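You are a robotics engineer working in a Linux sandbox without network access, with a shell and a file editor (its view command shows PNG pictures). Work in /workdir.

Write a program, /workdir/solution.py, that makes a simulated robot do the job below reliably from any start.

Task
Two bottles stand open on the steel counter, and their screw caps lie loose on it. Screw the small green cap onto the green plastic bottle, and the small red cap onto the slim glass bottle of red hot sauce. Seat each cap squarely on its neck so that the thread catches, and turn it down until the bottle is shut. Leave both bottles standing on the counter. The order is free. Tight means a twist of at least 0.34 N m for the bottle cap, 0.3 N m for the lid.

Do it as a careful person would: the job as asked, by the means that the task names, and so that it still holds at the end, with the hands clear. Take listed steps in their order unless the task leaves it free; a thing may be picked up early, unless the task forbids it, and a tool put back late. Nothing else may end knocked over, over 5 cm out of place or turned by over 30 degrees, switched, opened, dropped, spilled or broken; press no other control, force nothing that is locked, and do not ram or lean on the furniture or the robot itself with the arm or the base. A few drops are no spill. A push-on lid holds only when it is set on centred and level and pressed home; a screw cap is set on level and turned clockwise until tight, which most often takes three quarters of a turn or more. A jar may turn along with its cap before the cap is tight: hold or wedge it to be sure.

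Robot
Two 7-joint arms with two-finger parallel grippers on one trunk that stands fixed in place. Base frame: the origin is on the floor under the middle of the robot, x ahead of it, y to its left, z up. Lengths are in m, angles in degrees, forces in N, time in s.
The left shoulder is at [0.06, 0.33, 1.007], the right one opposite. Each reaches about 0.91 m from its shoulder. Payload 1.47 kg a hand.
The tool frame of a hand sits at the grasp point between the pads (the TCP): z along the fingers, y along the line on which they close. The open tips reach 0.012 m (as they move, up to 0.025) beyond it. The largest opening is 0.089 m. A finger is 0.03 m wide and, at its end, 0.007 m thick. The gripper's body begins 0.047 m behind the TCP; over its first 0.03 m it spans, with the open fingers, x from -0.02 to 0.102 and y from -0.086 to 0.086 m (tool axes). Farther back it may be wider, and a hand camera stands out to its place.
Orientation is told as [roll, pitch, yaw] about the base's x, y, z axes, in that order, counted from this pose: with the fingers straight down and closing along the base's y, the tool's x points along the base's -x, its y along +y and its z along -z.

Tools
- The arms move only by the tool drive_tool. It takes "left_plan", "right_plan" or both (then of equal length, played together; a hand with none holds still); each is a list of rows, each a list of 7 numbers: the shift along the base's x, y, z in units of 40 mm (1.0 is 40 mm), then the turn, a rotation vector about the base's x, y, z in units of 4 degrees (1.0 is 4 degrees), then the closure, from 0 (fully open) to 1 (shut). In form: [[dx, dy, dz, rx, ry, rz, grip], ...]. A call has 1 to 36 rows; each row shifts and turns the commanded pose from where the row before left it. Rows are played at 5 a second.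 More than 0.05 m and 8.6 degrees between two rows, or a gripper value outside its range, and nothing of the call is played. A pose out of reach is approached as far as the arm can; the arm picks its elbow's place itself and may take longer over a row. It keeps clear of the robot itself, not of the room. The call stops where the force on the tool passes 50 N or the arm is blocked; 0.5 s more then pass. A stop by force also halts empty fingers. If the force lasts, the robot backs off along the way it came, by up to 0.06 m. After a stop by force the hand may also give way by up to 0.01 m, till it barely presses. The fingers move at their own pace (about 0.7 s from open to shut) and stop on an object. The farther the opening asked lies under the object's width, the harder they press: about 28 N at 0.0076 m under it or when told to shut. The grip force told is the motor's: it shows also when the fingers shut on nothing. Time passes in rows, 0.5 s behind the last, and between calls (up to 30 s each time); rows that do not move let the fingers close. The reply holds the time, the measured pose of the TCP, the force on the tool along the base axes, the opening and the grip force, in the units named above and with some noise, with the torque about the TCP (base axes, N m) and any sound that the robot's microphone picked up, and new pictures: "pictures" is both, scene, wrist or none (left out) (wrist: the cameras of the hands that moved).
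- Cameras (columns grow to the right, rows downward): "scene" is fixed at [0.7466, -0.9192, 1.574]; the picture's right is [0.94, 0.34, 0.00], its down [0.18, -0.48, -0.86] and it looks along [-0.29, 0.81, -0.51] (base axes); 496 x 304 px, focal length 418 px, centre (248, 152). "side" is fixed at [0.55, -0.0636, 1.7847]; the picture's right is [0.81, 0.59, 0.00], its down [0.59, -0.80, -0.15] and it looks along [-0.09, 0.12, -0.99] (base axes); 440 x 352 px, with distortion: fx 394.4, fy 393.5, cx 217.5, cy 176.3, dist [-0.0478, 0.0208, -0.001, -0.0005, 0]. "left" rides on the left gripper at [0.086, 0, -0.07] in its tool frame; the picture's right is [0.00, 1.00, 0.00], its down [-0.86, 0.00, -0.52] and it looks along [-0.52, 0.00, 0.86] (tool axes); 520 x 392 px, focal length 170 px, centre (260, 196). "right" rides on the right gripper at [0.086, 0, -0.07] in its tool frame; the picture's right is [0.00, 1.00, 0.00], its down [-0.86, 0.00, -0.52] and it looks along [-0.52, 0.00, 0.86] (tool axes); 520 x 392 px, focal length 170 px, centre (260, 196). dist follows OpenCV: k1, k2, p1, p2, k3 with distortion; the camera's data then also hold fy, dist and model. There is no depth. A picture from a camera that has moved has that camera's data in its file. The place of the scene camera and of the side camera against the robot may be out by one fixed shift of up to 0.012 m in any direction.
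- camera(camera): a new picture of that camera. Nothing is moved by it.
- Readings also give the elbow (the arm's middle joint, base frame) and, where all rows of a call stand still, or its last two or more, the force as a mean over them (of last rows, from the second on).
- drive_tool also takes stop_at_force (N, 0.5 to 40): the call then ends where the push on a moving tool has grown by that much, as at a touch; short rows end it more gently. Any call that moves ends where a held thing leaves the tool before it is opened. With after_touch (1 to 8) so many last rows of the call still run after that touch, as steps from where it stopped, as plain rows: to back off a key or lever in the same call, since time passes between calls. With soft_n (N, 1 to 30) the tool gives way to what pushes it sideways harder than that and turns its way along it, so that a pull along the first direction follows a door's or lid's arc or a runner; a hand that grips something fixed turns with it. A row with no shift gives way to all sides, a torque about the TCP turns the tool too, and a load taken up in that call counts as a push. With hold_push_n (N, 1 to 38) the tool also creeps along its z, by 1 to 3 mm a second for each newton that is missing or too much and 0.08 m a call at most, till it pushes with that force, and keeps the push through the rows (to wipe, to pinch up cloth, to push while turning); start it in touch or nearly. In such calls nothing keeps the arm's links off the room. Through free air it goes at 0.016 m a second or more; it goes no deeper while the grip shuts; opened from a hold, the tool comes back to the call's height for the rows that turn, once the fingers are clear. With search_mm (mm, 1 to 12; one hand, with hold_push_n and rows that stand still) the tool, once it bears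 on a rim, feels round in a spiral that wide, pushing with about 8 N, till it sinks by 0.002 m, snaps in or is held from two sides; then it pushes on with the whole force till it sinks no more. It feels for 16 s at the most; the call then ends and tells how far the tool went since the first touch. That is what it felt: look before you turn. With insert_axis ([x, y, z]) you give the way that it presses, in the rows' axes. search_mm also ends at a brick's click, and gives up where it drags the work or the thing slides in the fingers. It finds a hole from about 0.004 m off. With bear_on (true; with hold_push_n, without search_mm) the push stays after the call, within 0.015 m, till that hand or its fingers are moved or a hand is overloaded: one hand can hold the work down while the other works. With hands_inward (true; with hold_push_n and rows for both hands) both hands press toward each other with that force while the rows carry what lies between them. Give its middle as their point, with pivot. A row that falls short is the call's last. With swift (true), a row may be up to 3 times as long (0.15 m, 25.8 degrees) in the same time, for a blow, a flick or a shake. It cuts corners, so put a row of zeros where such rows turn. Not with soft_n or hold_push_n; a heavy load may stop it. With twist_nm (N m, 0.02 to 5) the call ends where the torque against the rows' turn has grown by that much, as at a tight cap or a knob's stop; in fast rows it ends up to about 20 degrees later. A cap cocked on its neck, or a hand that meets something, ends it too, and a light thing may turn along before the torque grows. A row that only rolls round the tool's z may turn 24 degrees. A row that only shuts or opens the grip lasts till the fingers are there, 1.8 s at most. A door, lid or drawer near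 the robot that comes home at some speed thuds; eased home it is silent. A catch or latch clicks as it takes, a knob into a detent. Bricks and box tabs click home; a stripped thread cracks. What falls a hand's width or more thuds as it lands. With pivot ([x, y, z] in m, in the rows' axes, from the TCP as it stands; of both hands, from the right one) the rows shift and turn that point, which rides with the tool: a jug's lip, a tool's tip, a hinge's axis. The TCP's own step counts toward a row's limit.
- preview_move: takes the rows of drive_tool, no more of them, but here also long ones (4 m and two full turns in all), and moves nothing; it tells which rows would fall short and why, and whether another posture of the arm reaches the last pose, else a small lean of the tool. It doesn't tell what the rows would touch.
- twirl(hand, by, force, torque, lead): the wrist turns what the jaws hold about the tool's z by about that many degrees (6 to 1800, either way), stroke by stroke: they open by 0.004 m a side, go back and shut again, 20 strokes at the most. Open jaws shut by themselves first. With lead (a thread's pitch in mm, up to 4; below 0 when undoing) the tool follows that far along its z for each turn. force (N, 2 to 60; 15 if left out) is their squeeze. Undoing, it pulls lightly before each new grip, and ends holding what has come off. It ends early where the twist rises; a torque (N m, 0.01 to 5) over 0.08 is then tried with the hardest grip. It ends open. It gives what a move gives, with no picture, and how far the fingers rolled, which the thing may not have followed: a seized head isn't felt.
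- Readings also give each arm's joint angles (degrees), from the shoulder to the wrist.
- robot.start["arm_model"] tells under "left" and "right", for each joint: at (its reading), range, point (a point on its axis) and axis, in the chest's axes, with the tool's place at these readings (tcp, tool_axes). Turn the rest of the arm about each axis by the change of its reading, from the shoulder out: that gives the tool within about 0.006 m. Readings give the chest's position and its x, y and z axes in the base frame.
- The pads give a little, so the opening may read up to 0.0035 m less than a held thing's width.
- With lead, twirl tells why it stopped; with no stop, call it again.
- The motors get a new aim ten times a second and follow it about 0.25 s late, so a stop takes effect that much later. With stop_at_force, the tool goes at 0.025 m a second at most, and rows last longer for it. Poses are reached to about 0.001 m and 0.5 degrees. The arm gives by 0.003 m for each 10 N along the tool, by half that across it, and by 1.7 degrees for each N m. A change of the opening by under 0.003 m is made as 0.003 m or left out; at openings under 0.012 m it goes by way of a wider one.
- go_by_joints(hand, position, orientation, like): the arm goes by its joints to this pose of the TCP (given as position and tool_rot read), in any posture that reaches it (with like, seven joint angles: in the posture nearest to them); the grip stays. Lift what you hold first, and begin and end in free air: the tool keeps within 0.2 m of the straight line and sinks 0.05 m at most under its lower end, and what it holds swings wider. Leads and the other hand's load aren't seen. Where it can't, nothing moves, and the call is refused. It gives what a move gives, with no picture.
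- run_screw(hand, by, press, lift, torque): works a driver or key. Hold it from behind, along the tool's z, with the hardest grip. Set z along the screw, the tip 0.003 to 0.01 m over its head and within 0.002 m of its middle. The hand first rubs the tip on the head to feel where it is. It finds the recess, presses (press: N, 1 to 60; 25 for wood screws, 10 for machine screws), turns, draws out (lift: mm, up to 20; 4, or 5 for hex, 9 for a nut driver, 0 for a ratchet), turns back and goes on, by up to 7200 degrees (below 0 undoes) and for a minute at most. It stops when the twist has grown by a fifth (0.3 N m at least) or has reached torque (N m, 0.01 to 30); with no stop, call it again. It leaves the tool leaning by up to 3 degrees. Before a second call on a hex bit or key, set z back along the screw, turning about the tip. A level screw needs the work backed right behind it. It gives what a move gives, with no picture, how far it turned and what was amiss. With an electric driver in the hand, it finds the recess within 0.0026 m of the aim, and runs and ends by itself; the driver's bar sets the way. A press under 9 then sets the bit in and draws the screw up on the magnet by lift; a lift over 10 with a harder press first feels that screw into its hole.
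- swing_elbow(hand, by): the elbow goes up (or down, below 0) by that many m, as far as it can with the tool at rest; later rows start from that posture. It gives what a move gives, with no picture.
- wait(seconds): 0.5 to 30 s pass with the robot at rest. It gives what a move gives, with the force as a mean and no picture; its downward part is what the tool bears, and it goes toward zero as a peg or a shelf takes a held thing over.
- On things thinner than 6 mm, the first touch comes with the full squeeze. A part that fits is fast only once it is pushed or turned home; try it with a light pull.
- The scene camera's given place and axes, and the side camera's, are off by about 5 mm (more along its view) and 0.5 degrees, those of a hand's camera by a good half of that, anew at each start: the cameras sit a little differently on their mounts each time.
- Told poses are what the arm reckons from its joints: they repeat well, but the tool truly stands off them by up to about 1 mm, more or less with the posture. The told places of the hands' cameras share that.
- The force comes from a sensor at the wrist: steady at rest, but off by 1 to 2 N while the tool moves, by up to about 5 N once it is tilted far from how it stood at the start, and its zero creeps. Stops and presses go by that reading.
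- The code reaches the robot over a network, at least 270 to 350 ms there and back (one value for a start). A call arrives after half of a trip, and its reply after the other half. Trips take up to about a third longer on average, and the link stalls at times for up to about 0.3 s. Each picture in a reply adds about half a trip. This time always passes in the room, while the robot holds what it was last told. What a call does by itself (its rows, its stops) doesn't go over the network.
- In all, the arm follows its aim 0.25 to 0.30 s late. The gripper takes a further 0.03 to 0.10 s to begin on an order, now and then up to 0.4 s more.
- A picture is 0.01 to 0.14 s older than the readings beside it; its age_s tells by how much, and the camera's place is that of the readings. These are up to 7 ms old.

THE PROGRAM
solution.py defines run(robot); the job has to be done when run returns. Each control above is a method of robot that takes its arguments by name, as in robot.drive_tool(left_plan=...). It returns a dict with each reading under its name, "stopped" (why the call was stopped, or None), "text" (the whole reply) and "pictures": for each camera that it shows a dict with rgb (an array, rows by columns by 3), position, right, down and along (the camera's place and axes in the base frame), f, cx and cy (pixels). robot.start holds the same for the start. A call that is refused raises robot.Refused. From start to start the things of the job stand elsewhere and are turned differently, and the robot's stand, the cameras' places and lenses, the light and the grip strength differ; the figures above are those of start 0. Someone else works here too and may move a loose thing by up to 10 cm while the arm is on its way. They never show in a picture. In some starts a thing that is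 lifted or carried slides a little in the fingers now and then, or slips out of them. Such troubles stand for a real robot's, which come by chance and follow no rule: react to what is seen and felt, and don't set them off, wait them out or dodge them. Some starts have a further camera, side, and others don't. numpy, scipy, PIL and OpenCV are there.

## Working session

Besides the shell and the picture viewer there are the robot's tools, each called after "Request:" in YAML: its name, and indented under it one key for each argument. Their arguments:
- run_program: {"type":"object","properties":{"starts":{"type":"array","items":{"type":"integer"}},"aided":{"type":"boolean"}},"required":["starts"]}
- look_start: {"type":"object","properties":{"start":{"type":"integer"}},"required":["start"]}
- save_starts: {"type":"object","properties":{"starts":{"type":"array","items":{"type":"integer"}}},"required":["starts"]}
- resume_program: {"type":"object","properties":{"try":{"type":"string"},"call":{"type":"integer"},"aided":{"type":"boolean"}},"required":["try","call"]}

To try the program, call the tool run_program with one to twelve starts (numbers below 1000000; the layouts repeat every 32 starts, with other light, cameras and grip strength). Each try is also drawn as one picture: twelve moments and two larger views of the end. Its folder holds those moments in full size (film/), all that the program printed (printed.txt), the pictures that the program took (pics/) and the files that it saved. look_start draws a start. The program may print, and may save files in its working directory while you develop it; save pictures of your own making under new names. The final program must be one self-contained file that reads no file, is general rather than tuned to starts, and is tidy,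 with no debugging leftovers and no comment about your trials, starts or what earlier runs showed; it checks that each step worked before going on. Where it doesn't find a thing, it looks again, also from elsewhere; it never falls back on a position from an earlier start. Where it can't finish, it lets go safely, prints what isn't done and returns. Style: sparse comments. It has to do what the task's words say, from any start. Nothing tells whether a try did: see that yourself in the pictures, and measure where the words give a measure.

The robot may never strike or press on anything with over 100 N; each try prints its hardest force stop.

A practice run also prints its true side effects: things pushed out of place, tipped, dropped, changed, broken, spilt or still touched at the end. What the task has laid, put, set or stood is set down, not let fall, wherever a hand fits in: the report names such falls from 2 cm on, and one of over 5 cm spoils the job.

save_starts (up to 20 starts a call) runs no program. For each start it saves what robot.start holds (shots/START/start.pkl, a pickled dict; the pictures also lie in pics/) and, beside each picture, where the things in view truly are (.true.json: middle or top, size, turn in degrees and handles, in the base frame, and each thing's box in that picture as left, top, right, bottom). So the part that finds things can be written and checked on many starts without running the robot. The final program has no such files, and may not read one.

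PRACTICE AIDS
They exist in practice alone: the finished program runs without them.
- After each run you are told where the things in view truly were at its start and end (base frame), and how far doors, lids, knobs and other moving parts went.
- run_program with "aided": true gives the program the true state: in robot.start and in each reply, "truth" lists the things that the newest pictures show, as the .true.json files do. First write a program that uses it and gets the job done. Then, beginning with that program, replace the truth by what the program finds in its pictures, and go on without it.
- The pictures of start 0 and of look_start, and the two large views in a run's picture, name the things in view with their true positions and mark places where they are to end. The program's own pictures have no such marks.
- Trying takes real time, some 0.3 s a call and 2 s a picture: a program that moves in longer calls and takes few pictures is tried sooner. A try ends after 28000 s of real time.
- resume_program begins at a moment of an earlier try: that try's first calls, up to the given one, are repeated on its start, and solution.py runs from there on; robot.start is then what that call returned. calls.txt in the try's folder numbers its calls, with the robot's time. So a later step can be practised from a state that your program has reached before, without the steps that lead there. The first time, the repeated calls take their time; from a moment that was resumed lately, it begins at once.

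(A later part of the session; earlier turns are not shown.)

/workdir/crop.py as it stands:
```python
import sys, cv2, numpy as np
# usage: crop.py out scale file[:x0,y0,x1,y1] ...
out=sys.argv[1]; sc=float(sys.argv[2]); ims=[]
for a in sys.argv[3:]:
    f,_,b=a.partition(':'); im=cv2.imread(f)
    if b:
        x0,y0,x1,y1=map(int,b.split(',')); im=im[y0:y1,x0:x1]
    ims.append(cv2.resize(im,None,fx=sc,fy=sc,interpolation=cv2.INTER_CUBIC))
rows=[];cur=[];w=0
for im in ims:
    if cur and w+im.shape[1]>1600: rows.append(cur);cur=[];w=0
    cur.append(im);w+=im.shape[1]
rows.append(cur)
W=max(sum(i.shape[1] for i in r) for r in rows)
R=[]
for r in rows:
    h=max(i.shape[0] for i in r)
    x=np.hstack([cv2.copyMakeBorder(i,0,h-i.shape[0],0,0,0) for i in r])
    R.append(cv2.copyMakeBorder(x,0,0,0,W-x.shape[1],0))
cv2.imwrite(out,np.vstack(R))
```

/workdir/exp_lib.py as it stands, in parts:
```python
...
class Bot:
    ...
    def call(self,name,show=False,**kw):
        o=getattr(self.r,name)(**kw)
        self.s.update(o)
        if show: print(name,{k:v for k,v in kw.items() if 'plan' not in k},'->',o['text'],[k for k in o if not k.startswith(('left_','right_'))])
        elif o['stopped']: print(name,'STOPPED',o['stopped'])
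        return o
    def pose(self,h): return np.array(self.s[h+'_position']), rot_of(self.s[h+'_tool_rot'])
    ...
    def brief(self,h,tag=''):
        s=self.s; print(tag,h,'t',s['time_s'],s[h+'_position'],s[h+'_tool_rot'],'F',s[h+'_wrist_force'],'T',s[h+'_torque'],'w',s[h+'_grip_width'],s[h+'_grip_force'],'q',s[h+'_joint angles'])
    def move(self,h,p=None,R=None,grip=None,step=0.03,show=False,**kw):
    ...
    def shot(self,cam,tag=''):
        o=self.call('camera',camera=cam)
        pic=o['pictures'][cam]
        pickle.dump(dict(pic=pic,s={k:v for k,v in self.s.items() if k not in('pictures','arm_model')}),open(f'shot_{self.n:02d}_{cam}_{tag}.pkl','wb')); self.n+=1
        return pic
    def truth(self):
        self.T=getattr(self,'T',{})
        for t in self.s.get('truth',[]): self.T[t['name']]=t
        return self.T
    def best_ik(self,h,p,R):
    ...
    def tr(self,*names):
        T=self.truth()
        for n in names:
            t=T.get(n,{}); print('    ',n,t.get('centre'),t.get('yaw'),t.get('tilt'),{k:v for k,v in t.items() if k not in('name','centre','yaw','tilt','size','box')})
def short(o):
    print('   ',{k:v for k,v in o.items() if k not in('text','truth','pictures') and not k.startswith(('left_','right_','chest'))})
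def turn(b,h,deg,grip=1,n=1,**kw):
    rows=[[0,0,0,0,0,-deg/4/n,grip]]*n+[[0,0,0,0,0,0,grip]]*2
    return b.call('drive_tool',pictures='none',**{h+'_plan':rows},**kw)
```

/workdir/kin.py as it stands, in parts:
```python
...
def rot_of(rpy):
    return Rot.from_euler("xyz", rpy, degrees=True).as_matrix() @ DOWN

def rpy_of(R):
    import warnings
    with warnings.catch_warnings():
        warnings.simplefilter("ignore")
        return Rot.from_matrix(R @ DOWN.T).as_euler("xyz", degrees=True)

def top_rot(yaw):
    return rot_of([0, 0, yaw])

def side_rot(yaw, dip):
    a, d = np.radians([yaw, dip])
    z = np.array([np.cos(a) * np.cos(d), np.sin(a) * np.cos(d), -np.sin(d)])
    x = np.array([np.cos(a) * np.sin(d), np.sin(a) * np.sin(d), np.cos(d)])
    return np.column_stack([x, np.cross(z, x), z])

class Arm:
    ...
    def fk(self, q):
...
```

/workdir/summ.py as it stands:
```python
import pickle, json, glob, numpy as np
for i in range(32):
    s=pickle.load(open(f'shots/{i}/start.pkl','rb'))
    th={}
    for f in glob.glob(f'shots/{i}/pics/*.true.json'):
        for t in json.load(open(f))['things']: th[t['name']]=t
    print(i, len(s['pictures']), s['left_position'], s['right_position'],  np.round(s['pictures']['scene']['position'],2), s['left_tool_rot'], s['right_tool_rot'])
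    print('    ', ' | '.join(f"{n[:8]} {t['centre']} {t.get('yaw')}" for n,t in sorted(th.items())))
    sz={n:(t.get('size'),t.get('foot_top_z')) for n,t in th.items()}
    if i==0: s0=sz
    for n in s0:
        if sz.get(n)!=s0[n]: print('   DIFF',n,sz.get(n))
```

View /workdir/v/a.png

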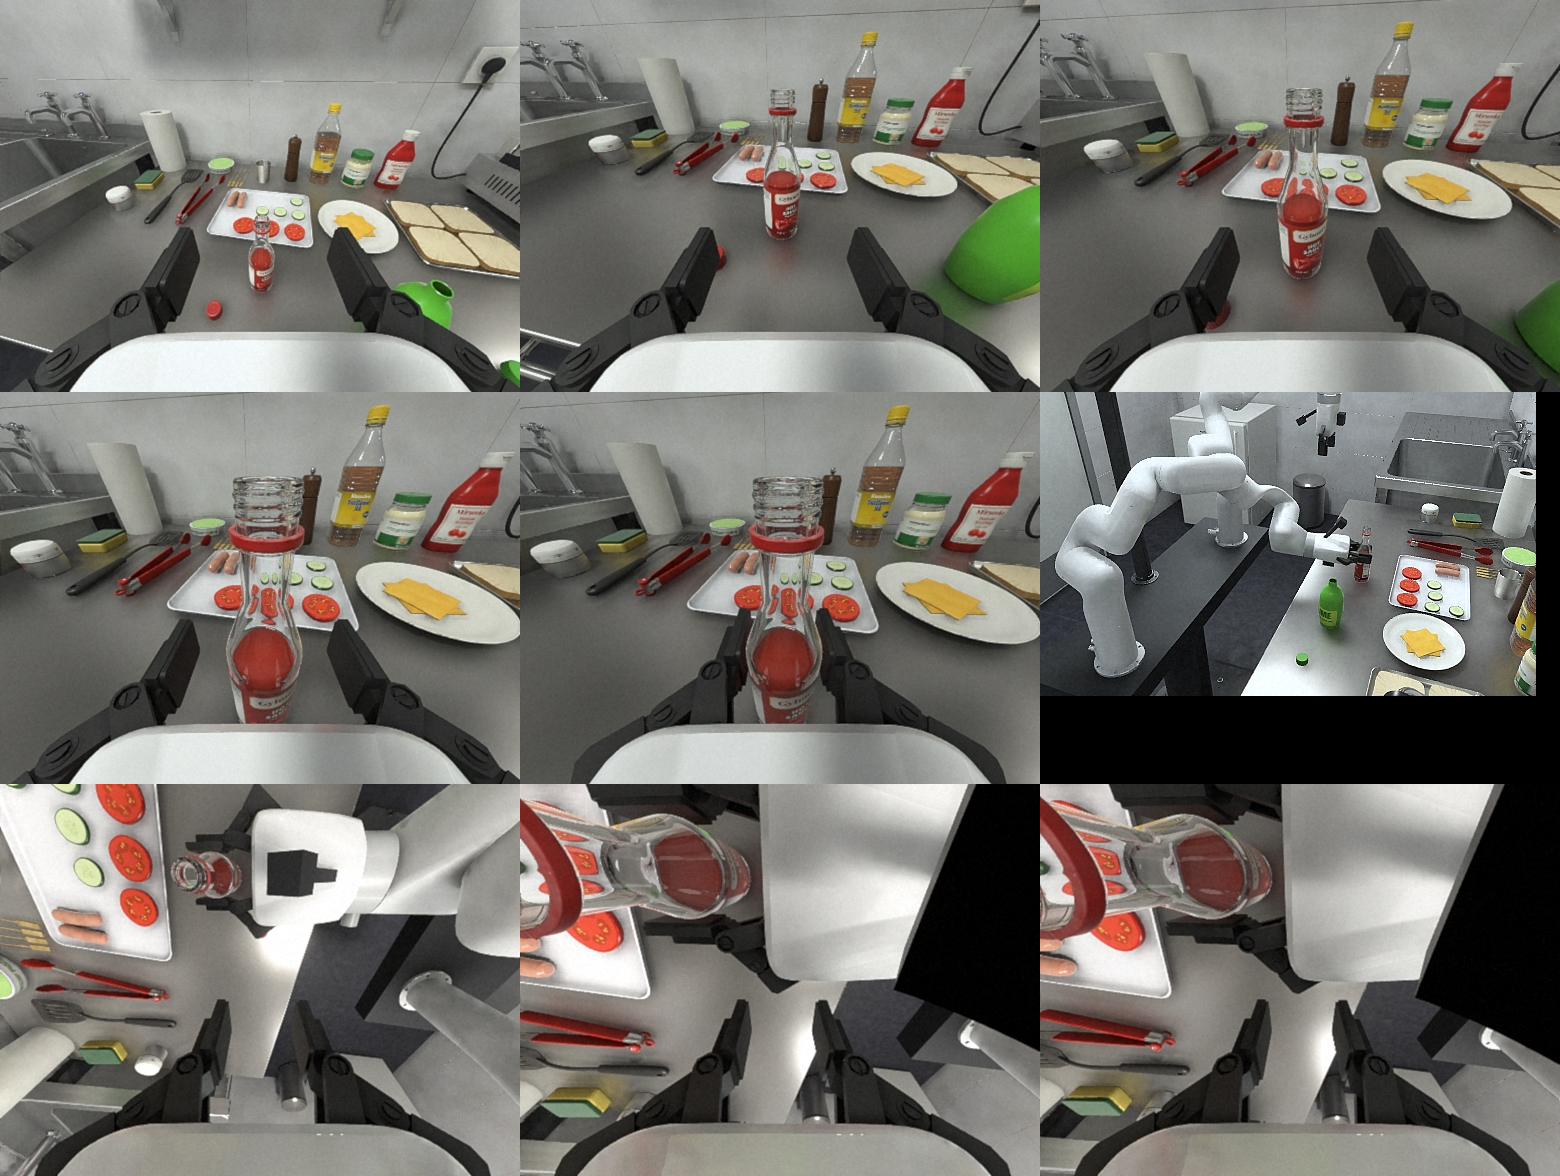

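```bash
cd /workdir; cat > e1.py <<'E'

def run(robot):
    b=Bot(robot)
    T=b.truth()
    N=('lid','hot sauce bottle')
    c=np.array(T['hot sauce bottle']['centre']); c[2]=0.885
    cap=np.array(T['lid']['centre'])
    Rc=top_rot(0)
    b.move('left',cap+0.25*Z,Rc,grip=0.5); b.brief('left'); b.shot('left')
    b.move('left',cap+0.07*Z,Rc,grip=0.5,stop_at_force=5); b.brief('left'); b.shot('left')
    b.move('left',cap+0.01*Z,Rc,grip=0.5,stop_at_force=3,step=0.002); b.brief('left'); b.shot('left')
    b.move('left',b.pose('left')[0]+0.003*Z); b.brief('left')
    b.move('left',grip=1); b.brief('left'); b.shot('left'); b.tr(*N)
    b.move('left',cap+0.25*Z,Rc); b.brief('left'); b.shot('left'); b.tr(*N)
    b.move('left',[0.55,0.40,1.06],Rc); b.brief('left')
    R=side_rot(10,5); z=R[:,2]
    p=c-0.12*z+0.16*Z
    q=b.best_ik('right',p,R); print(np.degrees(q))
    b.call('go_by_joints',hand='right',position=list(p),orientation=list(rpy_of(R)),like=list(np.degrees(q))); b.brief('right')
    b.move('right',c-0.12*z,R); b.brief('right')
    b.move('right',c,R,stop_at_force=10); b.brief('right')
    b.move('right',grip=1); b.brief('right')
    b.shot('right')
    top=np.r_[b.truth()[N[1]]['centre'][:2],0.983]
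    b.move('left',top+0.07*Z,top_rot(10)); b.brief('left'); b.shot('left'); b.tr(*N)
    b.move('left',top+0.04*Z,top_rot(10)); b.brief('left'); b.shot('right'); b.shot('left'); b.tr(*N)
    b.move('left',top+0.03*Z,top_rot(10)); b.brief('left'); b.shot('right'); b.shot('scene'); b.tr(*N)
    o=b.move('left',top,top_rot(10),step=0.002,stop_at_force=4); b.brief('left'); b.tr(*N); b.shot('right')
    for k in range(8):
        o=b.call('twirl',hand='left',by=120,force=15,torque=0.42,lead=3); short(o); b.brief('left'); b.tr(*N)
        if o['stopped']: break
    b.shot('right'); b.shot('left')
    o=b.move('left',grip=1); b.brief('left')
    def line():
        T=b.truth(); s=b.s
        print(s['left_tool_rot'][2], s['left_torque'][2], s['right_torque'][2], T[N[0]]['yaw'],T[N[1]]['yaw'],T[N[0]]['foot_top_z'],[(k,v) for k,v in o.items() if 'sound' in k or 'hear' in k])
    for k in range(3):
        o=turn(b,'left',-7); line()
    print()
    for k in range(16):
        o=turn(b,'left',3); line()
    print('.'*1500)
E
cat kin.py exp_lib.py e1.py > solution.py
```

```text
(no output)
```

Request:
run_program:
  starts: [0]
  aided: true

```text
start 0: the program ran to its end; ended at 128 s after 52 calls; force stops 0; side effects: hot sauce is still touched; hot sauce/cap is still touched; picture: runs/007_start0/film.png
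truly, at the start (base frame, m): lime juice bottle middle [0.559, -0.075, 0.871], turned -28.0 degrees; hot sauce bottle middle [0.599, 0.156, 0.891], turned -52.0 degrees; lid middle [0.53, 0.23, 0.809], turned 180.0 degrees; bottle cap middle [0.53, -0.23, 0.808], turned 180.0 degrees
truly, at the end (base frame, m): lime juice bottle middle [0.559, -0.075, 0.871], turned -28.0 degrees; hot sauce bottle middle [0.598, 0.155, 0.892], turned -59.0 degrees; lid middle [0.598, 0.155, 0.978], turned -88.0 degrees; slice of tomato middle [0.745, 0.16, 0.808], turned -140.0 degrees; slice of tomato middle [0.745, 0.09, 0.808], turned 180.0 degrees; slice of tomato middle [0.745, 0.23, 0.808], turned -100.0 degrees; salad tray middle [0.805, 0.185, 0.807], turned 180.0 degrees; slice of cucumber middle [0.815, 0.19, 0.807], turned -80.0 degrees; slice of cucumber middle [0.82, 0.135, 0.807], turned -130.0 degrees; slice of cucumber middle [0.815, 0.08, 0.807], turned 180.0 degrees; sausage middle [0.85, 0.265, 0.814]; sausage middle [0.85, 0.295, 0.814]; slice of cucumber middle [0.88, 0.085, 0.807], turned -30.0 degrees; left counter drawer middle [0.604, 0.382, 0.676], slid to 0.0 (shut 0.0, open 0.38); slice of cheese middle [0.8, -0.075, 0.811]; slice of cheese middle [0.8, -0.075, 0.808]
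truly, parts that move: left counter drawer slides from 0 (shut) to 380 (open) mm: 0 at the start, 0 to 0 on the way, 0 at the end; dial turns from 0 (shut) to 355 (open) degrees: 0 at the start, 0 to 0 on the way, 0 at the end; right counter drawer slides from 0 (shut) to 380 (open) mm: 0 at the start, 0 to 0 on the way, 0 at the end
4, 0.2, -12.8] F [-0.2, 0.5, 0.0] T [-0.01, -0.01, -0.01] w 0.0277 28.0 q [144.2, -53.4, -89.8, 83.4, -53.8, 94.5, -143.8]
-6.6 -0.46 0.27 -69.0 -51.0 [0.969, 0.987] []
0.8 -0.26 0.06 -62.0 -51.0 [0.969, 0.987] []
8.1 -0.08 -0.08 -55.0 -52.0 [0.969, 0.987] []

5.5 0.13 -0.37 -57.0 -52.0 [0.969, 0.987] []
2.7 0.18 -0.38 -60.0 -52.0 [0.969, 0.987] []
-0.2 0.25 -0.45 -63.0 -52.0 [0.969, 0.987] []
-3.2 0.32 -0.5 -66.0 -52.0 [0.969, 0.987] []
-6.1 0.37 -0.58 -69.0 -52.0 [0.969, 0.987] []
-8.9 0.44 -0.62 -72.0 -53.0 [0.969, 0.987] []
-12.0 0.5 -0.71 -75.0 -53.0 [0.969, 0.987] []
-14.7 0.54 -0.77 -77.0 -53.0 [0.969, 0.987] []
-17.6 0.52 -0.75 -80.0 -53.0 [0.969, 0.987] []
-20.7 0.59 -0.8 -82.0 -53.0 [0.968, 0.987] []
-23.8 0.61 -0.8 -82.0 -53.0 [0.968, 0.987] []
-26.8 0.49 -0.67 -82.0 -53.0 [0.968, 0.987] []
-29.7 0.56 -0.76 -82.0 -53.0 [0.968, 0.987] []
-32.4 0.6 -0.81 -83.0 -54.0 [0.968, 0.987] []
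-35.8 0.57 -0.75 -85.0 -56.0 [0.968, 0.987] []
-38.7 0.51 -0.7 -88.0 -59.0 [0.968, 0.987] []
............................................................................................................................................................................................................................................................................................................................................................................................................................................................................................................................................................................................................................................................................................................................................................................................................................................................................................................................................................................................................................................................................................................................................................................................................................................................................................................................................................................................................................................................................................................................................................
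```

```bash
cd /workdir; head -n -22 runs/007_start0/printed.txt | cut -c1-230 | grep -v "hot sauce"; P=runs/007_start0/pics; ls $P | grep png | tr '\n' ' '; python3 crop.py v/a.png 1 $(ls $P/*.png | sed -n '6p;9,13p;14p;16,17p')
```

```text
 left t 2.2 [0.5304, 0.2311, 1.0589] [0.1, -0.1, -0.1] F [-0.3, 0.1, 0.0] T [-0.01, -0.04, -0.01] w 0.0443 0.0 q [49.8, 0.2, -38.0, 101.7, 0.0, 78.1, -168.2]
 left t 10.9 [0.5291, 0.2291, 0.8788] [0.1, 0.0, 0.3] F [-0.4, 0.1, 0.1] T [-0.03, -0.05, 0.0] w 0.0443 0.0 q [45.9, 9.9, -34.8, 122.3, 7.2, 49.8, -172.8]
drive_tool STOPPED stopped in row 30 (left hand): the force on the tool changed by as much as was asked; the commanded pose now lies on the row's line, as far along as the tool got
 left t 18.3 [0.5293, 0.2297, 0.8235] [0.1, 0.0, -0.1] F [0.0, 0.4, 0.4] T [-0.04, 0.02, -0.01] w 0.0443 0.0 q [37.1, 15.5, -25.5, 125.0, 9.8, 41.4, -175.1]
 left t 19.9 [0.5294, 0.2298, 0.8264] [0.2, 0.0, -0.1] F [-0.5, 0.1, -0.1] T [-0.02, -0.07, -0.01] w 0.0446 0.2 q [37.2, 15.0, -25.7, 125.0, 9.4, 41.9, -174.8]
 left t 21.2 [0.5294, 0.2297, 0.8265] [0.2, 0.0, -0.1] F [-0.3, 0.1, 0.0] T [-0.01, -0.04, 0.0] w 0.0274 28.1 q [37.2, 15.0, -25.7, 125.0, 9.5, 41.9, -174.8]
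     lid [0.53, 0.23, 0.809] 180.0 0 {'foot_top_z': [0.8, 0.818]}
 left t 24.1 [0.5294, 0.229, 1.0592] [-0.1, 0.1, -0.1] F [0.0, 0.2, -0.4] T [-0.03, -0.03, 0.0] w 0.0274 28.3 q [36.6, 0.2, -24.6, 101.6, 0.2, 78.3, -168.1]
     lid [0.53, 0.229, 1.042] 180.0 0 {'foot_top_z': [1.033, 1.051]}
 left t 28.7 [0.5508, 0.4002, 1.0601] [-0.2, 0.0, -0.1] F [0.2, -0.1, -0.1] T [0.0, 0.03, -0.03] w 0.0274 27.6 q [97.4, -27.1, -88.3, 96.6, -27.0, 84.8, -168.1]
[  88.8732   11.3883  -28.436   118.8589 -109.5622   53.9035  135.4593]
 right t 35.2 [0.4815, 0.1356, 1.0551] [0.7, 85.1, -169.1] F [-0.3, 1.3, 0.3] T [-0.02, 0.04, -0.2] w 0.0889 0.1 q [85.9, 11.2, -25.2, 118.9, -110.1, 54.5, 135.5]
 right t 37.2 [0.4816, 0.1352, 0.8955] [0.4, 85.2, -169.5] F [-0.3, 1.3, 0.1] T [-0.03, 0.02, -0.19] w 0.0889 0.0 q [84.3, 31.8, -22.6, 118.3, -114.7, 59.1, 157.2]
 right t 42.9 [0.599, 0.1553, 0.8854] [1.7, 84.7, -168.7] F [-0.4, 1.4, 0.0] T [-0.02, 0.01, -0.21] w 0.0889 0.1 q [72.0, 45.1, -24.2, 97.3, -118.6, 47.3, 155.9]
 right t 45.3 [0.5988, 0.1554, 0.8856] [-1.0, 84.7, -171.4] F [-0.3, 1.1, 0.2] T [-0.03, 0.04, -0.15] w 0.0454 27.7 q [71.9, 45.0, -24.1, 97.3, -118.6, 47.2, 156.1]
 left t 48.5 [0.5994, 0.156, 1.0525] [0.3, -0.2, 10.2] F [-0.3, 0.4, 0.1] T [-0.05, -0.05, -0.01] w 0.0277 27.5 q [149.9, -34.8, -108.9, 78.1, -33.0, 89.5, -132.1]
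     lid [0.599, 0.156, 1.026] -170.0 2 {'foot_top_z': [1.016, 1.035]}
 left t 50.2 [0.5986, 0.1545, 1.0229] [-0.3, 0.2, 10.1] F [0.0, 0.3, -0.3] T [-0.04, 0.02, 0.0] w 0.0277 27.6 q [147.4, -35.9, -108.0, 83.3, -33.7, 85.0, -131.1]
     lid [0.599, 0.155, 0.996] -170.0 2 {'foot_top_z': [0.987, 1.005]}
 left t 52.3 [0.5989, 0.1553, 1.0132] [0.1, 0.0, 9.9] F [-0.1, 0.4, 0.0] T [-0.05, -0.02, -0.01] w 0.0277 28.4 q [147.1, -36.2, -108.2, 84.8, -34.4, 83.7, -130.8]
     lid [0.599, 0.155, 0.986] -170.0 2 {'foot_top_z': [0.977, 0.996]}
drive_tool STOPPED stopped in row 6 (left hand): the force on the tool changed by as much as was asked; the commanded pose now lies on the row's line, as far along as the tool got
 left t 55.2 [0.599, 0.1548, 1.0074] [0.1, 0.0, 9.9] F [-0.3, 0.7, 0.3] T [0.02, 0.0, 0.0] w 0.0277 27.9 q [146.9, -36.6, -108.1, 85.5, -34.8, 83.1, -130.6]
     lid [0.599, 0.155, 0.981] -170.0 0 {'foot_top_z': [0.971, 0.99]}
    {'stopped': None, 'time_s': 70.2, 'fingers rolled': 120.0, 'strokes': 2}
 left t 70.2 [0.5989, 0.1547, 1.0068] [0.3, 0.2, 9.7] F [-0.4, 0.3, -0.1] T [-0.05, -0.06, -0.01] w 0.0418 0.1 q [144.4, -47.5, -95.7, 83.9, -47.1, 90.4, -124.3]
     lid [0.599, 0.155, 0.979] 70.0 0 {'foot_top_z': [0.97, 0.988]}
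    {'stopped': None, 'time_s': 85.2, 'fingers rolled': 120.0, 'strokes': 2}
 left t 85.2 [0.5994, 0.1548, 1.0054] [0.3, 0.1, 9.7] F [-0.1, 0.2, -0.3] T [-0.02, -0.02, 0.0] w 0.0418 0.0 q [144.1, -50.8, -92.3, 83.7, -50.8, 92.5, -122.5]
     lid [0.599, 0.155, 0.978] -50.0 0 {'foot_top_z': [0.969, 0.987]}
twirl STOPPED the twist at the wrist rose to the torque asked for
    {'stopped': 'the twist at the wrist rose to the torque asked for', 'time_s': 97.8, 'fingers rolled': 11.0, 'strokes': 2}
 left t 97.8 [0.5994, 0.1546, 1.0053] [0.4, 0.2, -12.8] F [-0.1, 0.2, -0.2] T [-0.03, 0.0, 0.0] w 0.0418 0.0 q [144.2, -53.4, -89.7, 83.5, -53.8, 94.5, -143.8]
     lid [0.599, 0.155, 0.978] -76.0 0 {'foot_top_z': [0.969, 0.987]}
000_left.png 000_right.png 000_scene.png 000_side.png 002_left.png 005_left.png 008_left.png 011_left.png 014_left.png 022_right.png 025_left.png 027_right.png 028_left.png 030_right.png 031_scene.png 033_right.png 040_right.png 041_left.png 
```

View /workdir/v/a.png

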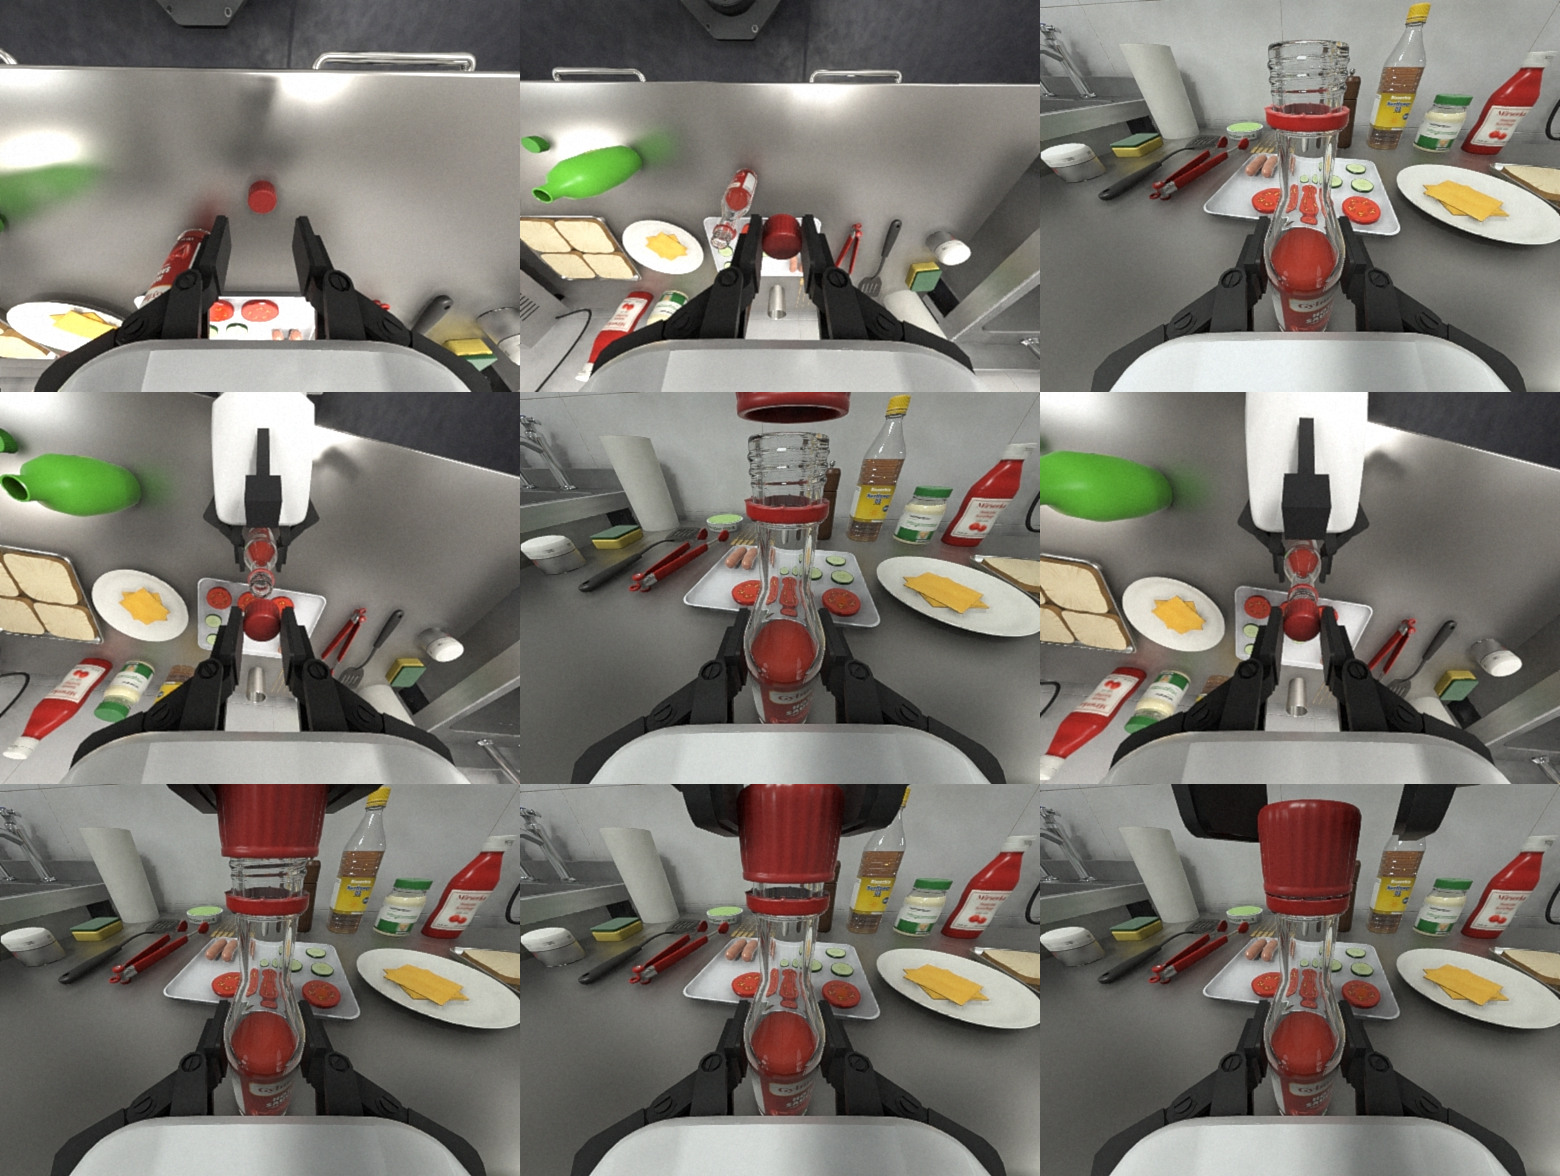

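```bash
cd /workdir
cat > geo.py <<'E'

def hand_boxes(width):
    """Boxes (low corner, high corner) in the tool frame that hold the gripper."""
    y = width / 2
    tip = -0.030 + np.sqrt(0.055 ** 2 - (y - 0.009) ** 2)
    wide = 0.066 + 0.45 * y
    boxes = [[(-0.027, -0.047, -0.075), (0.027, 0.047, -0.047)],
             [(-0.038, -0.052, -0.150), (0.038, 0.052, -0.075)],
             [(-0.060, -0.022, -0.125), (-0.035, 0.022, -0.078)],
             [(0.068, -0.016, -0.100), (0.114, 0.016, -0.060)],
             [(0.035, -0.006, -0.125), (0.085, 0.006, -0.090)]]
    for s in (-1, 1):
        for lo, hi in ([(-0.016, y, tip - 0.035), (0.016, y + 0.011, tip)],
                       [(-0.016, y, tip - 0.050), (0.016, y + 0.026, tip - 0.035)],
                       [(-0.016, 0.0, tip - 0.066), (0.016, y + 0.036, tip - 0.050)],
                       [(-0.016, 0.0, -0.100), (0.016, wide, tip - 0.066)]):
            ys = sorted((s * lo[1], s * hi[1]))
            boxes.append([(lo[0], ys[0], lo[2]), (hi[0], ys[1], hi[2])])
    return np.array(boxes)

def arm_balls(pts, ax):
    """Spheres (centre, radius) that hold the links from the shoulder to the flange."""
    chain = [(pts[1], pts[2], 0.075), (pts[2], pts[3], 0.075), (pts[3], pts[5], 0.07), (pts[5], pts[6] , 0.05)]
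    out = []
    for a, b, r in chain:
        for t in np.linspace(0, 1, int(np.linalg.norm(b - a) / 0.04) + 2):
            out.append(np.r_[a + t * (b - a), r])
    return np.array(out)
E
cat > ov.py <<'E'
import pickle, sys, cv2, itertools
exec(open('kin.py').read()); exec(open('geo.py').read())
S0=pickle.load(open('shots/0/start.pkl','rb'))
def proj(pic,P):
    d=np.asarray(P)-pic['position']; z=d@pic['along']
    return np.stack([pic['cx']+pic['f']*(d@pic['right'])/z, pic['cy']+pic['f']*(d@pic['down'])/z],-1),z
def draw(f,hands,box=None,sc=3,arms=False):
    d=pickle.load(open(f,'rb')); pic,s=d['pic'],d['s']
    im=cv2.resize(pic['rgb'][:,:,::-1],None,fx=sc,fy=sc,interpolation=cv2.INTER_CUBIC)
    im=(255*(im/255.)**0.7).astype(np.uint8)
    for h in hands:
        p,R=np.array(s[h+'_position']),rot_of(s[h+'_tool_rot'])
        for lo,hi in hand_boxes(s[h+'_grip_width']):
            C=np.array(list(itertools.product(*zip(lo,hi))))
            uv,z=proj(pic,C@R.T+p)
            for i in range(8):
                for k in (1,2,4):
                    if not i&k and z[i]>0.02 and z[i+k]>0.02: cv2.line(im,tuple((uv[i]*sc).astype(int)),tuple((uv[i+k]*sc).astype(int)),(0,255,255),1)
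        if arms:
            _,_,pts,ax=Arm(S0,h).fk(np.radians(s[h+'_joint angles']))
            for b in arm_balls(pts,ax):
                uv,z=proj(pic,b[:3])
                if z>0.05: cv2.circle(im,tuple((uv*sc).astype(int)),int(b[3]*pic['f']/z*sc),(255,100,0),1)
            uv,z=proj(pic,pts[5]+0.1*ax[5]); u0,_=proj(pic,pts[5]); cv2.line(im,tuple((u0*sc).astype(int)),tuple((uv*sc).astype(int)),(0,0,255),2)
    if box: im=im[box[1]*sc:box[3]*sc,box[0]*sc:box[2]*sc]
    return im
if __name__=='__main__':
    import glob
    g=lambda r,n: glob.glob(f'runs/{r}_start0/shot_{n:02d}*')[0]
    a=draw(g('003',9),['left'],(320,90,520,290),4)
    b=draw(g('004',1),['left'],(220,90,480,340),3)
    c=draw(g('006',6),['right'],(150,0,420,200),3)
    d=draw(g('006',5),['right','left'],(200,0,400,200),4)
    for i,x in enumerate((a,b,c,d)): cv2.imwrite(f'v/t{i}.png',x)
E
python3 ov.py; python3 crop.py v/a.png 0.95 v/t0.png v/t1.png v/t2.png v/t3.png
```

```text
(no output)
```

View /workdir/v/a.png

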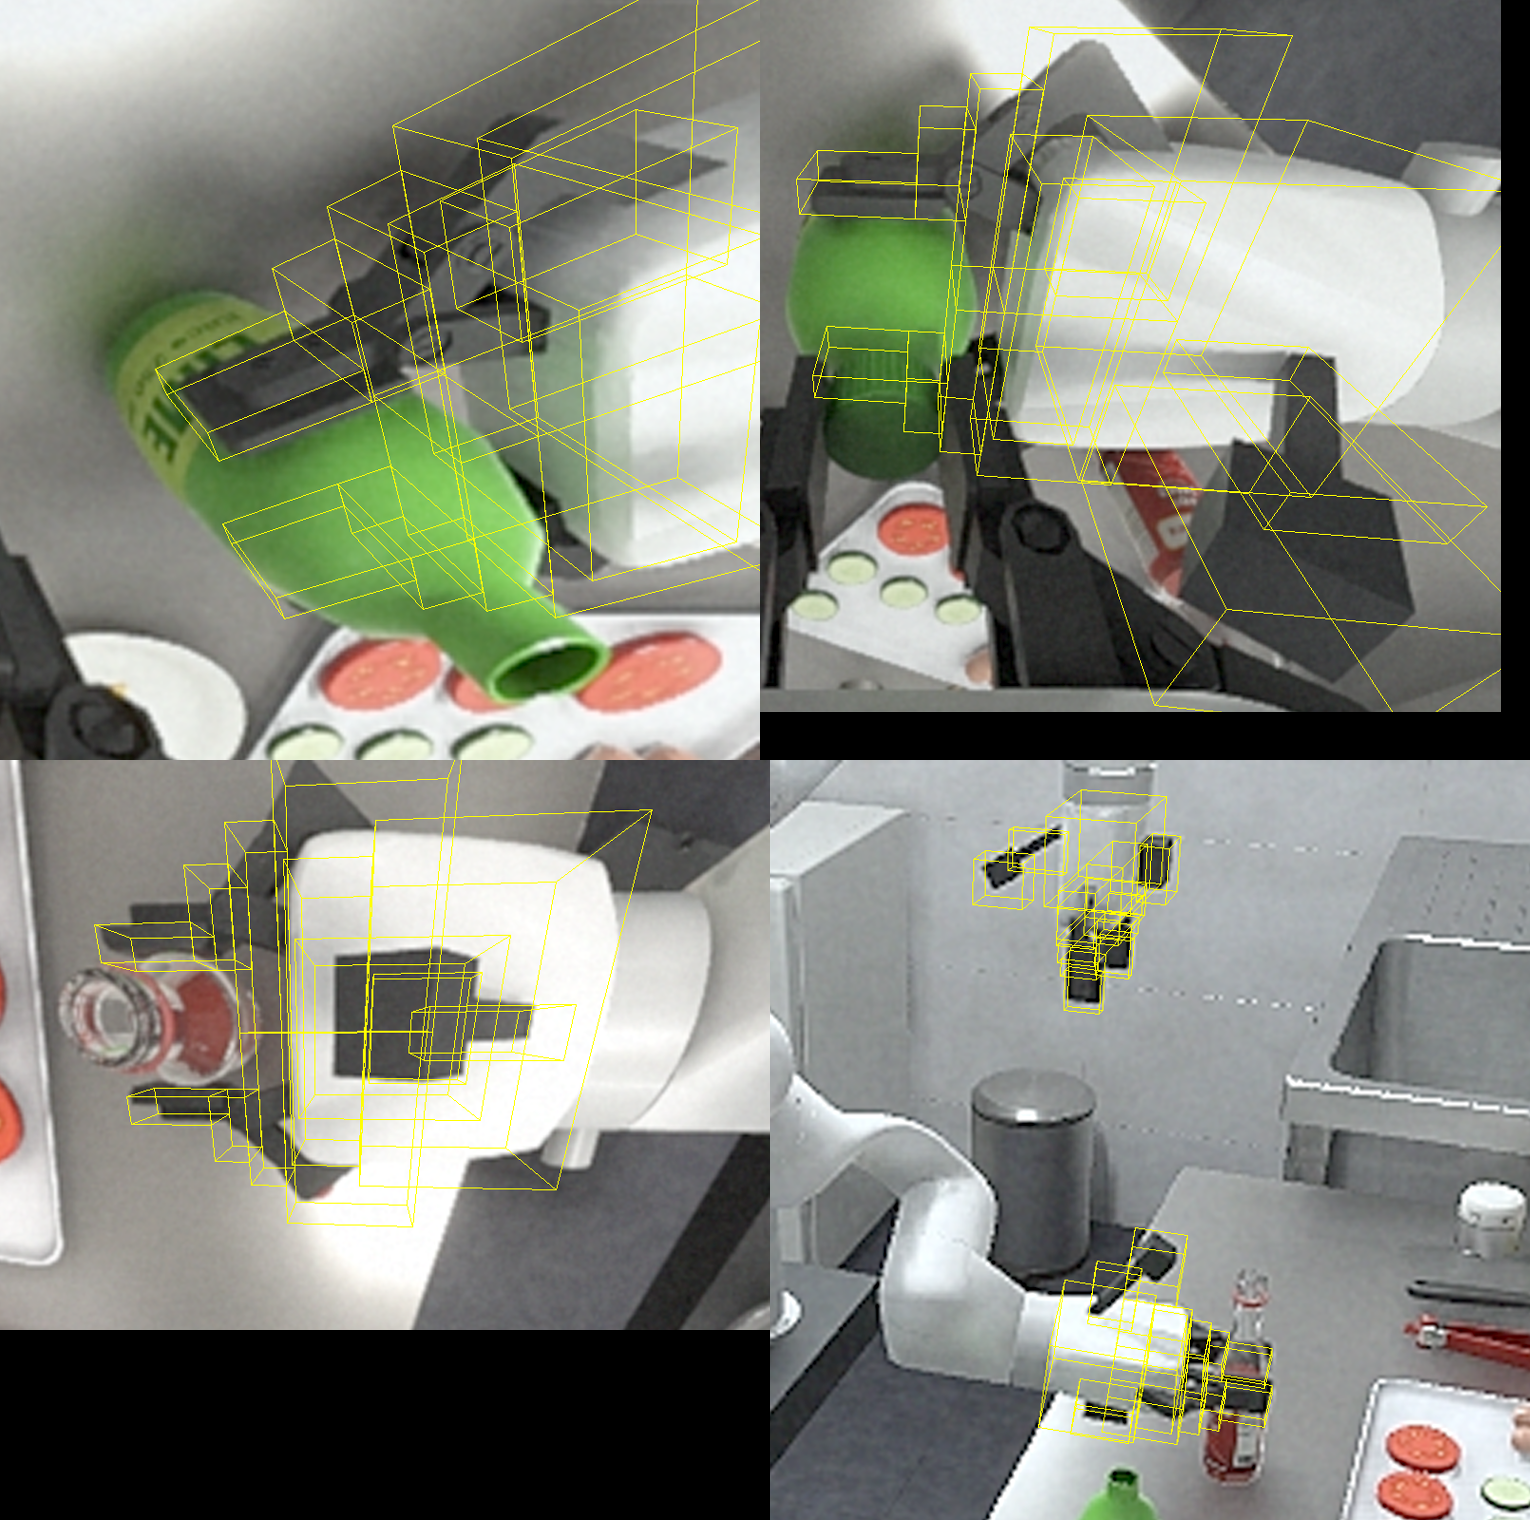

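```bash
cd /workdir; sed -n 18,27p runs/007_start0/calls.txt; cat > e2.py <<'E'

def run(robot):
    b=Bot(robot); b.grip={'left':1,'right':1}
    h,N,top='left',('lid','hot sauce bottle'),np.array([0.599,0.1555,1.0225])
    if b.s['left_grip_width']>0.05: h,N,top='right',('bottle cap','lime juice bottle'),np.array([0.5592,-0.0747,0.9726]); b.move('left',grip=1)
    R=b.pose(h)[1]; R=top_rot(b.s[h+'_tool_rot'][2])
    for ax in ([1,0,0],[0,1,0]):
        for d in [1,2,3,4,-1,-2,-3,-4]:
            p=top+np.array(ax)*d*1e-3
            b.move(h,p,R)
            p0=b.pose(h)[0]
            o=b.move(h,p-0.02*Z,R,step=0.002,stop_at_force=4)
            T=b.truth(); s=b.s
            print(ax,d,(p0-top)*1e3,(b.pose(h)[0]-top)*1e3,s[h+'_wrist_force'],s[h+'_torque'],T[N[0]]['centre'],T[N[0]]['tilt'],T[N[1]]['centre'],T[N[1]]['tilt'])
            b.move(h,p,R)
    print('.'*1500)
E
sed -i "s/elif o\['stopped'\]: print(name,'STOPPED',o\['stopped'\])/elif o['stopped'] and 'as much as was asked;' not in o['stopped']: print(name,'STOPPED',o['stopped'])/" exp_lib.py
cat kin.py exp_lib.py e2.py > solution.py
```

```text
18 48.5 s drive_tool
19 48.9 s camera
20 50.2 s drive_tool
21 50.6 s camera
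22 51.1 s camera
23 52.3 s drive_tool
24 52.6 s camera
25 53.1 s camera
26 55.2 s drive_tool
27 55.6 s camera
```

Request:
resume_program:
  try: "runs/007_start0"
  call: 22
  aided: true

```text
start 0: the program ran to its end; ended at 118 s after 48 calls; force stops 0; side effects: hot sauce is still touched; hot sauce/cap is still touched; picture: runs/008_start0/film.png
truly, at the start (base frame, m): lime juice bottle middle [0.559, -0.075, 0.871], turned -28.0 degrees; hot sauce bottle middle [0.599, 0.156, 0.891], turned -52.0 degrees; lid middle [0.53, 0.23, 0.809], turned 180.0 degrees; bottle cap middle [0.53, -0.23, 0.808], turned 180.0 degrees
truly, at the end (base frame, m): lime juice bottle middle [0.559, -0.075, 0.871], turned -28.0 degrees; hot sauce bottle middle [0.6, 0.154, 0.892], turned -52.0 degrees; lid middle [0.599, 0.151, 0.998], turned -170.0 degrees; slice of tomato middle [0.745, 0.16, 0.808], turned -140.0 degrees; slice of tomato middle [0.745, 0.09, 0.808], turned 180.0 degrees; slice of tomato middle [0.745, 0.23, 0.808], turned -100.0 degrees; salad tray middle [0.805, 0.185, 0.807], turned 180.0 degrees; slice of cucumber middle [0.815, 0.19, 0.807], turned -80.0 degrees; slice of cucumber middle [0.82, 0.135, 0.807], turned -130.0 degrees; slice of cucumber middle [0.815, 0.08, 0.807], turned 180.0 degrees; sausage middle [0.85, 0.265, 0.814]; sausage middle [0.85, 0.295, 0.814]; slice of cucumber middle [0.88, 0.085, 0.807], turned -30.0 degrees; left counter drawer middle [0.604, 0.382, 0.676], slid to 0.0 (shut 0.0, open 0.38); slice of cheese middle [0.8, -0.075, 0.811]; slice of cheese middle [0.8, -0.075, 0.808]
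truly, parts that move: left counter drawer slides from 0 (shut) to 380 (open) mm: 0 at the start, 0 to 0 on the way, 0 at the end; dial turns from 0 (shut) to 355 (open) degrees: 0 at the start, 0 to 0 on the way, 0 at the end; right counter drawer slides from 0 (shut) to 380 (open) mm: 0 at the start, 0 to 0 on the way, 0 at the end
 [-0.3, 0.4, -0.2] [-0.07, -0.04, 0.0] [0.6, 0.157, 0.992] 1 [0.599, 0.155, 0.892] 0
[0, 1, 0] 2 [-0.1  1.4  0.7] [-0.5  1.5 -3.3] [-0.2, 0.0, 0.7] [0.01, 0.0, 0.01] [0.599, 0.157, 0.992] 1 [0.599, 0.155, 0.892] 0
[0, 1, 0] 3 [-0.2  3.2 -0.5] [-0.1  2.7 -3.5] [-0.1, 0.3, 0.9] [-0.04, 0.0, -0.01] [0.599, 0.158, 0.992] 1 [0.599, 0.155, 0.892] 0
[0, 1, 0] 4 [-0.3  4.5 -0.9] [-0.4  4.1 -3.4] [0.0, 0.1, 0.6] [-0.03, -0.01, -0.01] [0.599, 0.16, 0.992] 1 [0.599, 0.155, 0.892] 0
[0, 1, 0] -1 [-0.2  0.2 -0.9] [  0.2  -1.  -15.1] [-0.1, 0.5, 0.8] [0.09, 0.06, -0.01] [0.599, 0.155, 0.981] 0 [0.599, 0.155, 0.892] 0
[0, 1, 0] -2 [-0.3 -1.6  0.2] [  0.1  -1.5 -15.1] [0.0, 0.5, 0.3] [-0.01, 0.01, 0.01] [0.599, 0.154, 0.981] 0 [0.6, 0.155, 0.892] 0
[0, 1, 0] -3 [ 0.3 -3.   0.2] [ 0.7 -3.5 -6.3] [-0.2, 0.2, 0.5] [-0.01, 0.0, 0.0] [0.6, 0.152, 0.992] 0 [0.6, 0.154, 0.892] 0
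[0, 1, 0] -4 [ 0.  -4.3  0.7] [-0.2 -3.6 -6.3] [-0.1, -0.1, 0.5] [0.01, -0.04, 0.0] [0.599, 0.152, 0.992] 1 [0.6, 0.155, 0.892] 0
............................................................................................................................................................................................................................................................................................................................................................................................................................................................................................................................................................................................................................................................................................................................................................................................................................................................................................................................................................................................................................................................................................................................................................................................................................................................................................................................................................................................................................................................................................................................................................
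```

Request:
resume_program:
  try: "runs/003_start0"
  call: 29
  aided: true

```text
start 0: the program ran to its end; ended at 116 s after 49 calls; force stops 0; side effects: lime bottle is still touched; lime bottle/cap is still touched; picture: runs/009_start0/film.png
truly, at the start (base frame, m): lime juice bottle middle [0.559, -0.075, 0.871], turned -28.0 degrees; hot sauce bottle middle [0.599, 0.156, 0.891], turned -52.0 degrees; lid middle [0.53, 0.23, 0.809], turned 180.0 degrees; bottle cap middle [0.53, -0.23, 0.808], turned 180.0 degrees
truly, at the end (base frame, m): lime juice bottle middle [0.561, -0.075, 0.872], turned -29.0 degrees; hot sauce bottle middle [0.599, 0.156, 0.891], turned -52.0 degrees; bottle cap middle [0.558, -0.08, 0.957], turned -145.0 degrees; right counter drawer middle [0.604, -0.153, 0.676], slid to 0.0 (shut 0.0, open 0.38); slice of cheese middle [0.8, -0.075, 0.811]; slice of cheese middle [0.8, -0.075, 0.808]; side plate middle [0.8, -0.075, 0.81], turned 180.0 degrees; slice of tomato middle [0.745, 0.09, 0.808], turned 180.0 degrees; slice of bread middle [0.761, -0.263, 0.81]; slice of cucumber middle [0.815, 0.08, 0.807], turned 180.0 degrees; slice of tomato middle [0.745, 0.16, 0.808], turned -140.0 degrees; lid middle [0.53, 0.23, 0.809], turned 180.0 degrees; slice of cucumber middle [0.82, 0.135, 0.807], turned -130.0 degrees; slice of tomato middle [0.745, 0.23, 0.808], turned -100.0 degrees; slice of cucumber middle [0.88, 0.085, 0.807], turned -30.0 degrees; salad tray middle [0.805, 0.185, 0.807], turned 180.0 degrees
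truly, parts that move: right counter drawer slides from 0 (shut) to 380 (open) mm: 0 at the start, 0 to 0 on the way, 0 at the end
5] [-0.03, -0.02, -0.01] [0.558, -0.074, 0.951] 0 [0.561, -0.075, 0.872] 0
[0, 1, 0] 2 [ 0.1  1.8 -0.4] [ 0.7  2.5 -6.7] [0.2, 0.4, 0.3] [-0.05, -0.01, 0.0] [0.559, -0.073, 0.951] 0 [0.561, -0.075, 0.872] 0
[0, 1, 0] 3 [0.2 3.  0. ] [ 0.8  3.  -6.5] [0.1, 0.1, 0.3] [-0.02, -0.04, 0.01] [0.559, -0.072, 0.951] 0 [0.561, -0.075, 0.872] 0
[0, 1, 0] 4 [0.4 4.2 0.7] [ 0.4  4.3 -4.7] [0.0, -0.1, 0.1] [-0.02, 0.01, -0.01] [0.559, -0.071, 0.953] 0 [0.561, -0.075, 0.872] 0
[0, 1, 0] -1 [ 0.2 -1.3  0. ] [ 0.4 -0.8 -6.5] [0.0, 0.1, 0.1] [-0.01, -0.04, 0.0] [0.559, -0.076, 0.951] 0 [0.561, -0.075, 0.872] 0
[0, 1, 0] -2 [ 0.6 -1.5  0. ] [ 0.2 -1.6 -6.6] [-0.3, 0.1, 0.3] [-0.03, -0.04, 0.0] [0.558, -0.077, 0.951] 0 [0.561, -0.075, 0.872] 0
[0, 1, 0] -3 [ 0.3 -3.1  0. ] [ 0.4 -2.5 -6.5] [-0.1, 0.0, 0.4] [-0.03, 0.0, 0.0] [0.559, -0.078, 0.951] 0 [0.561, -0.075, 0.872] 0
[0, 1, 0] -4 [-0.1 -4.6  0. ] [-0.1 -4.3 -6.5] [0.0, 0.1, 0.5] [-0.03, -0.02, 0.0] [0.558, -0.08, 0.951] 0 [0.561, -0.075, 0.872] 0
.....................................................................................................................................................................................................................................................................................................................................................................................................................................................................................................................................................................................................................................................................................................................................................................................................................................................................................................................................................................................................................................................................................................................................................................................................................................................................................................................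.......................................................................................................................................................................................................................................
```

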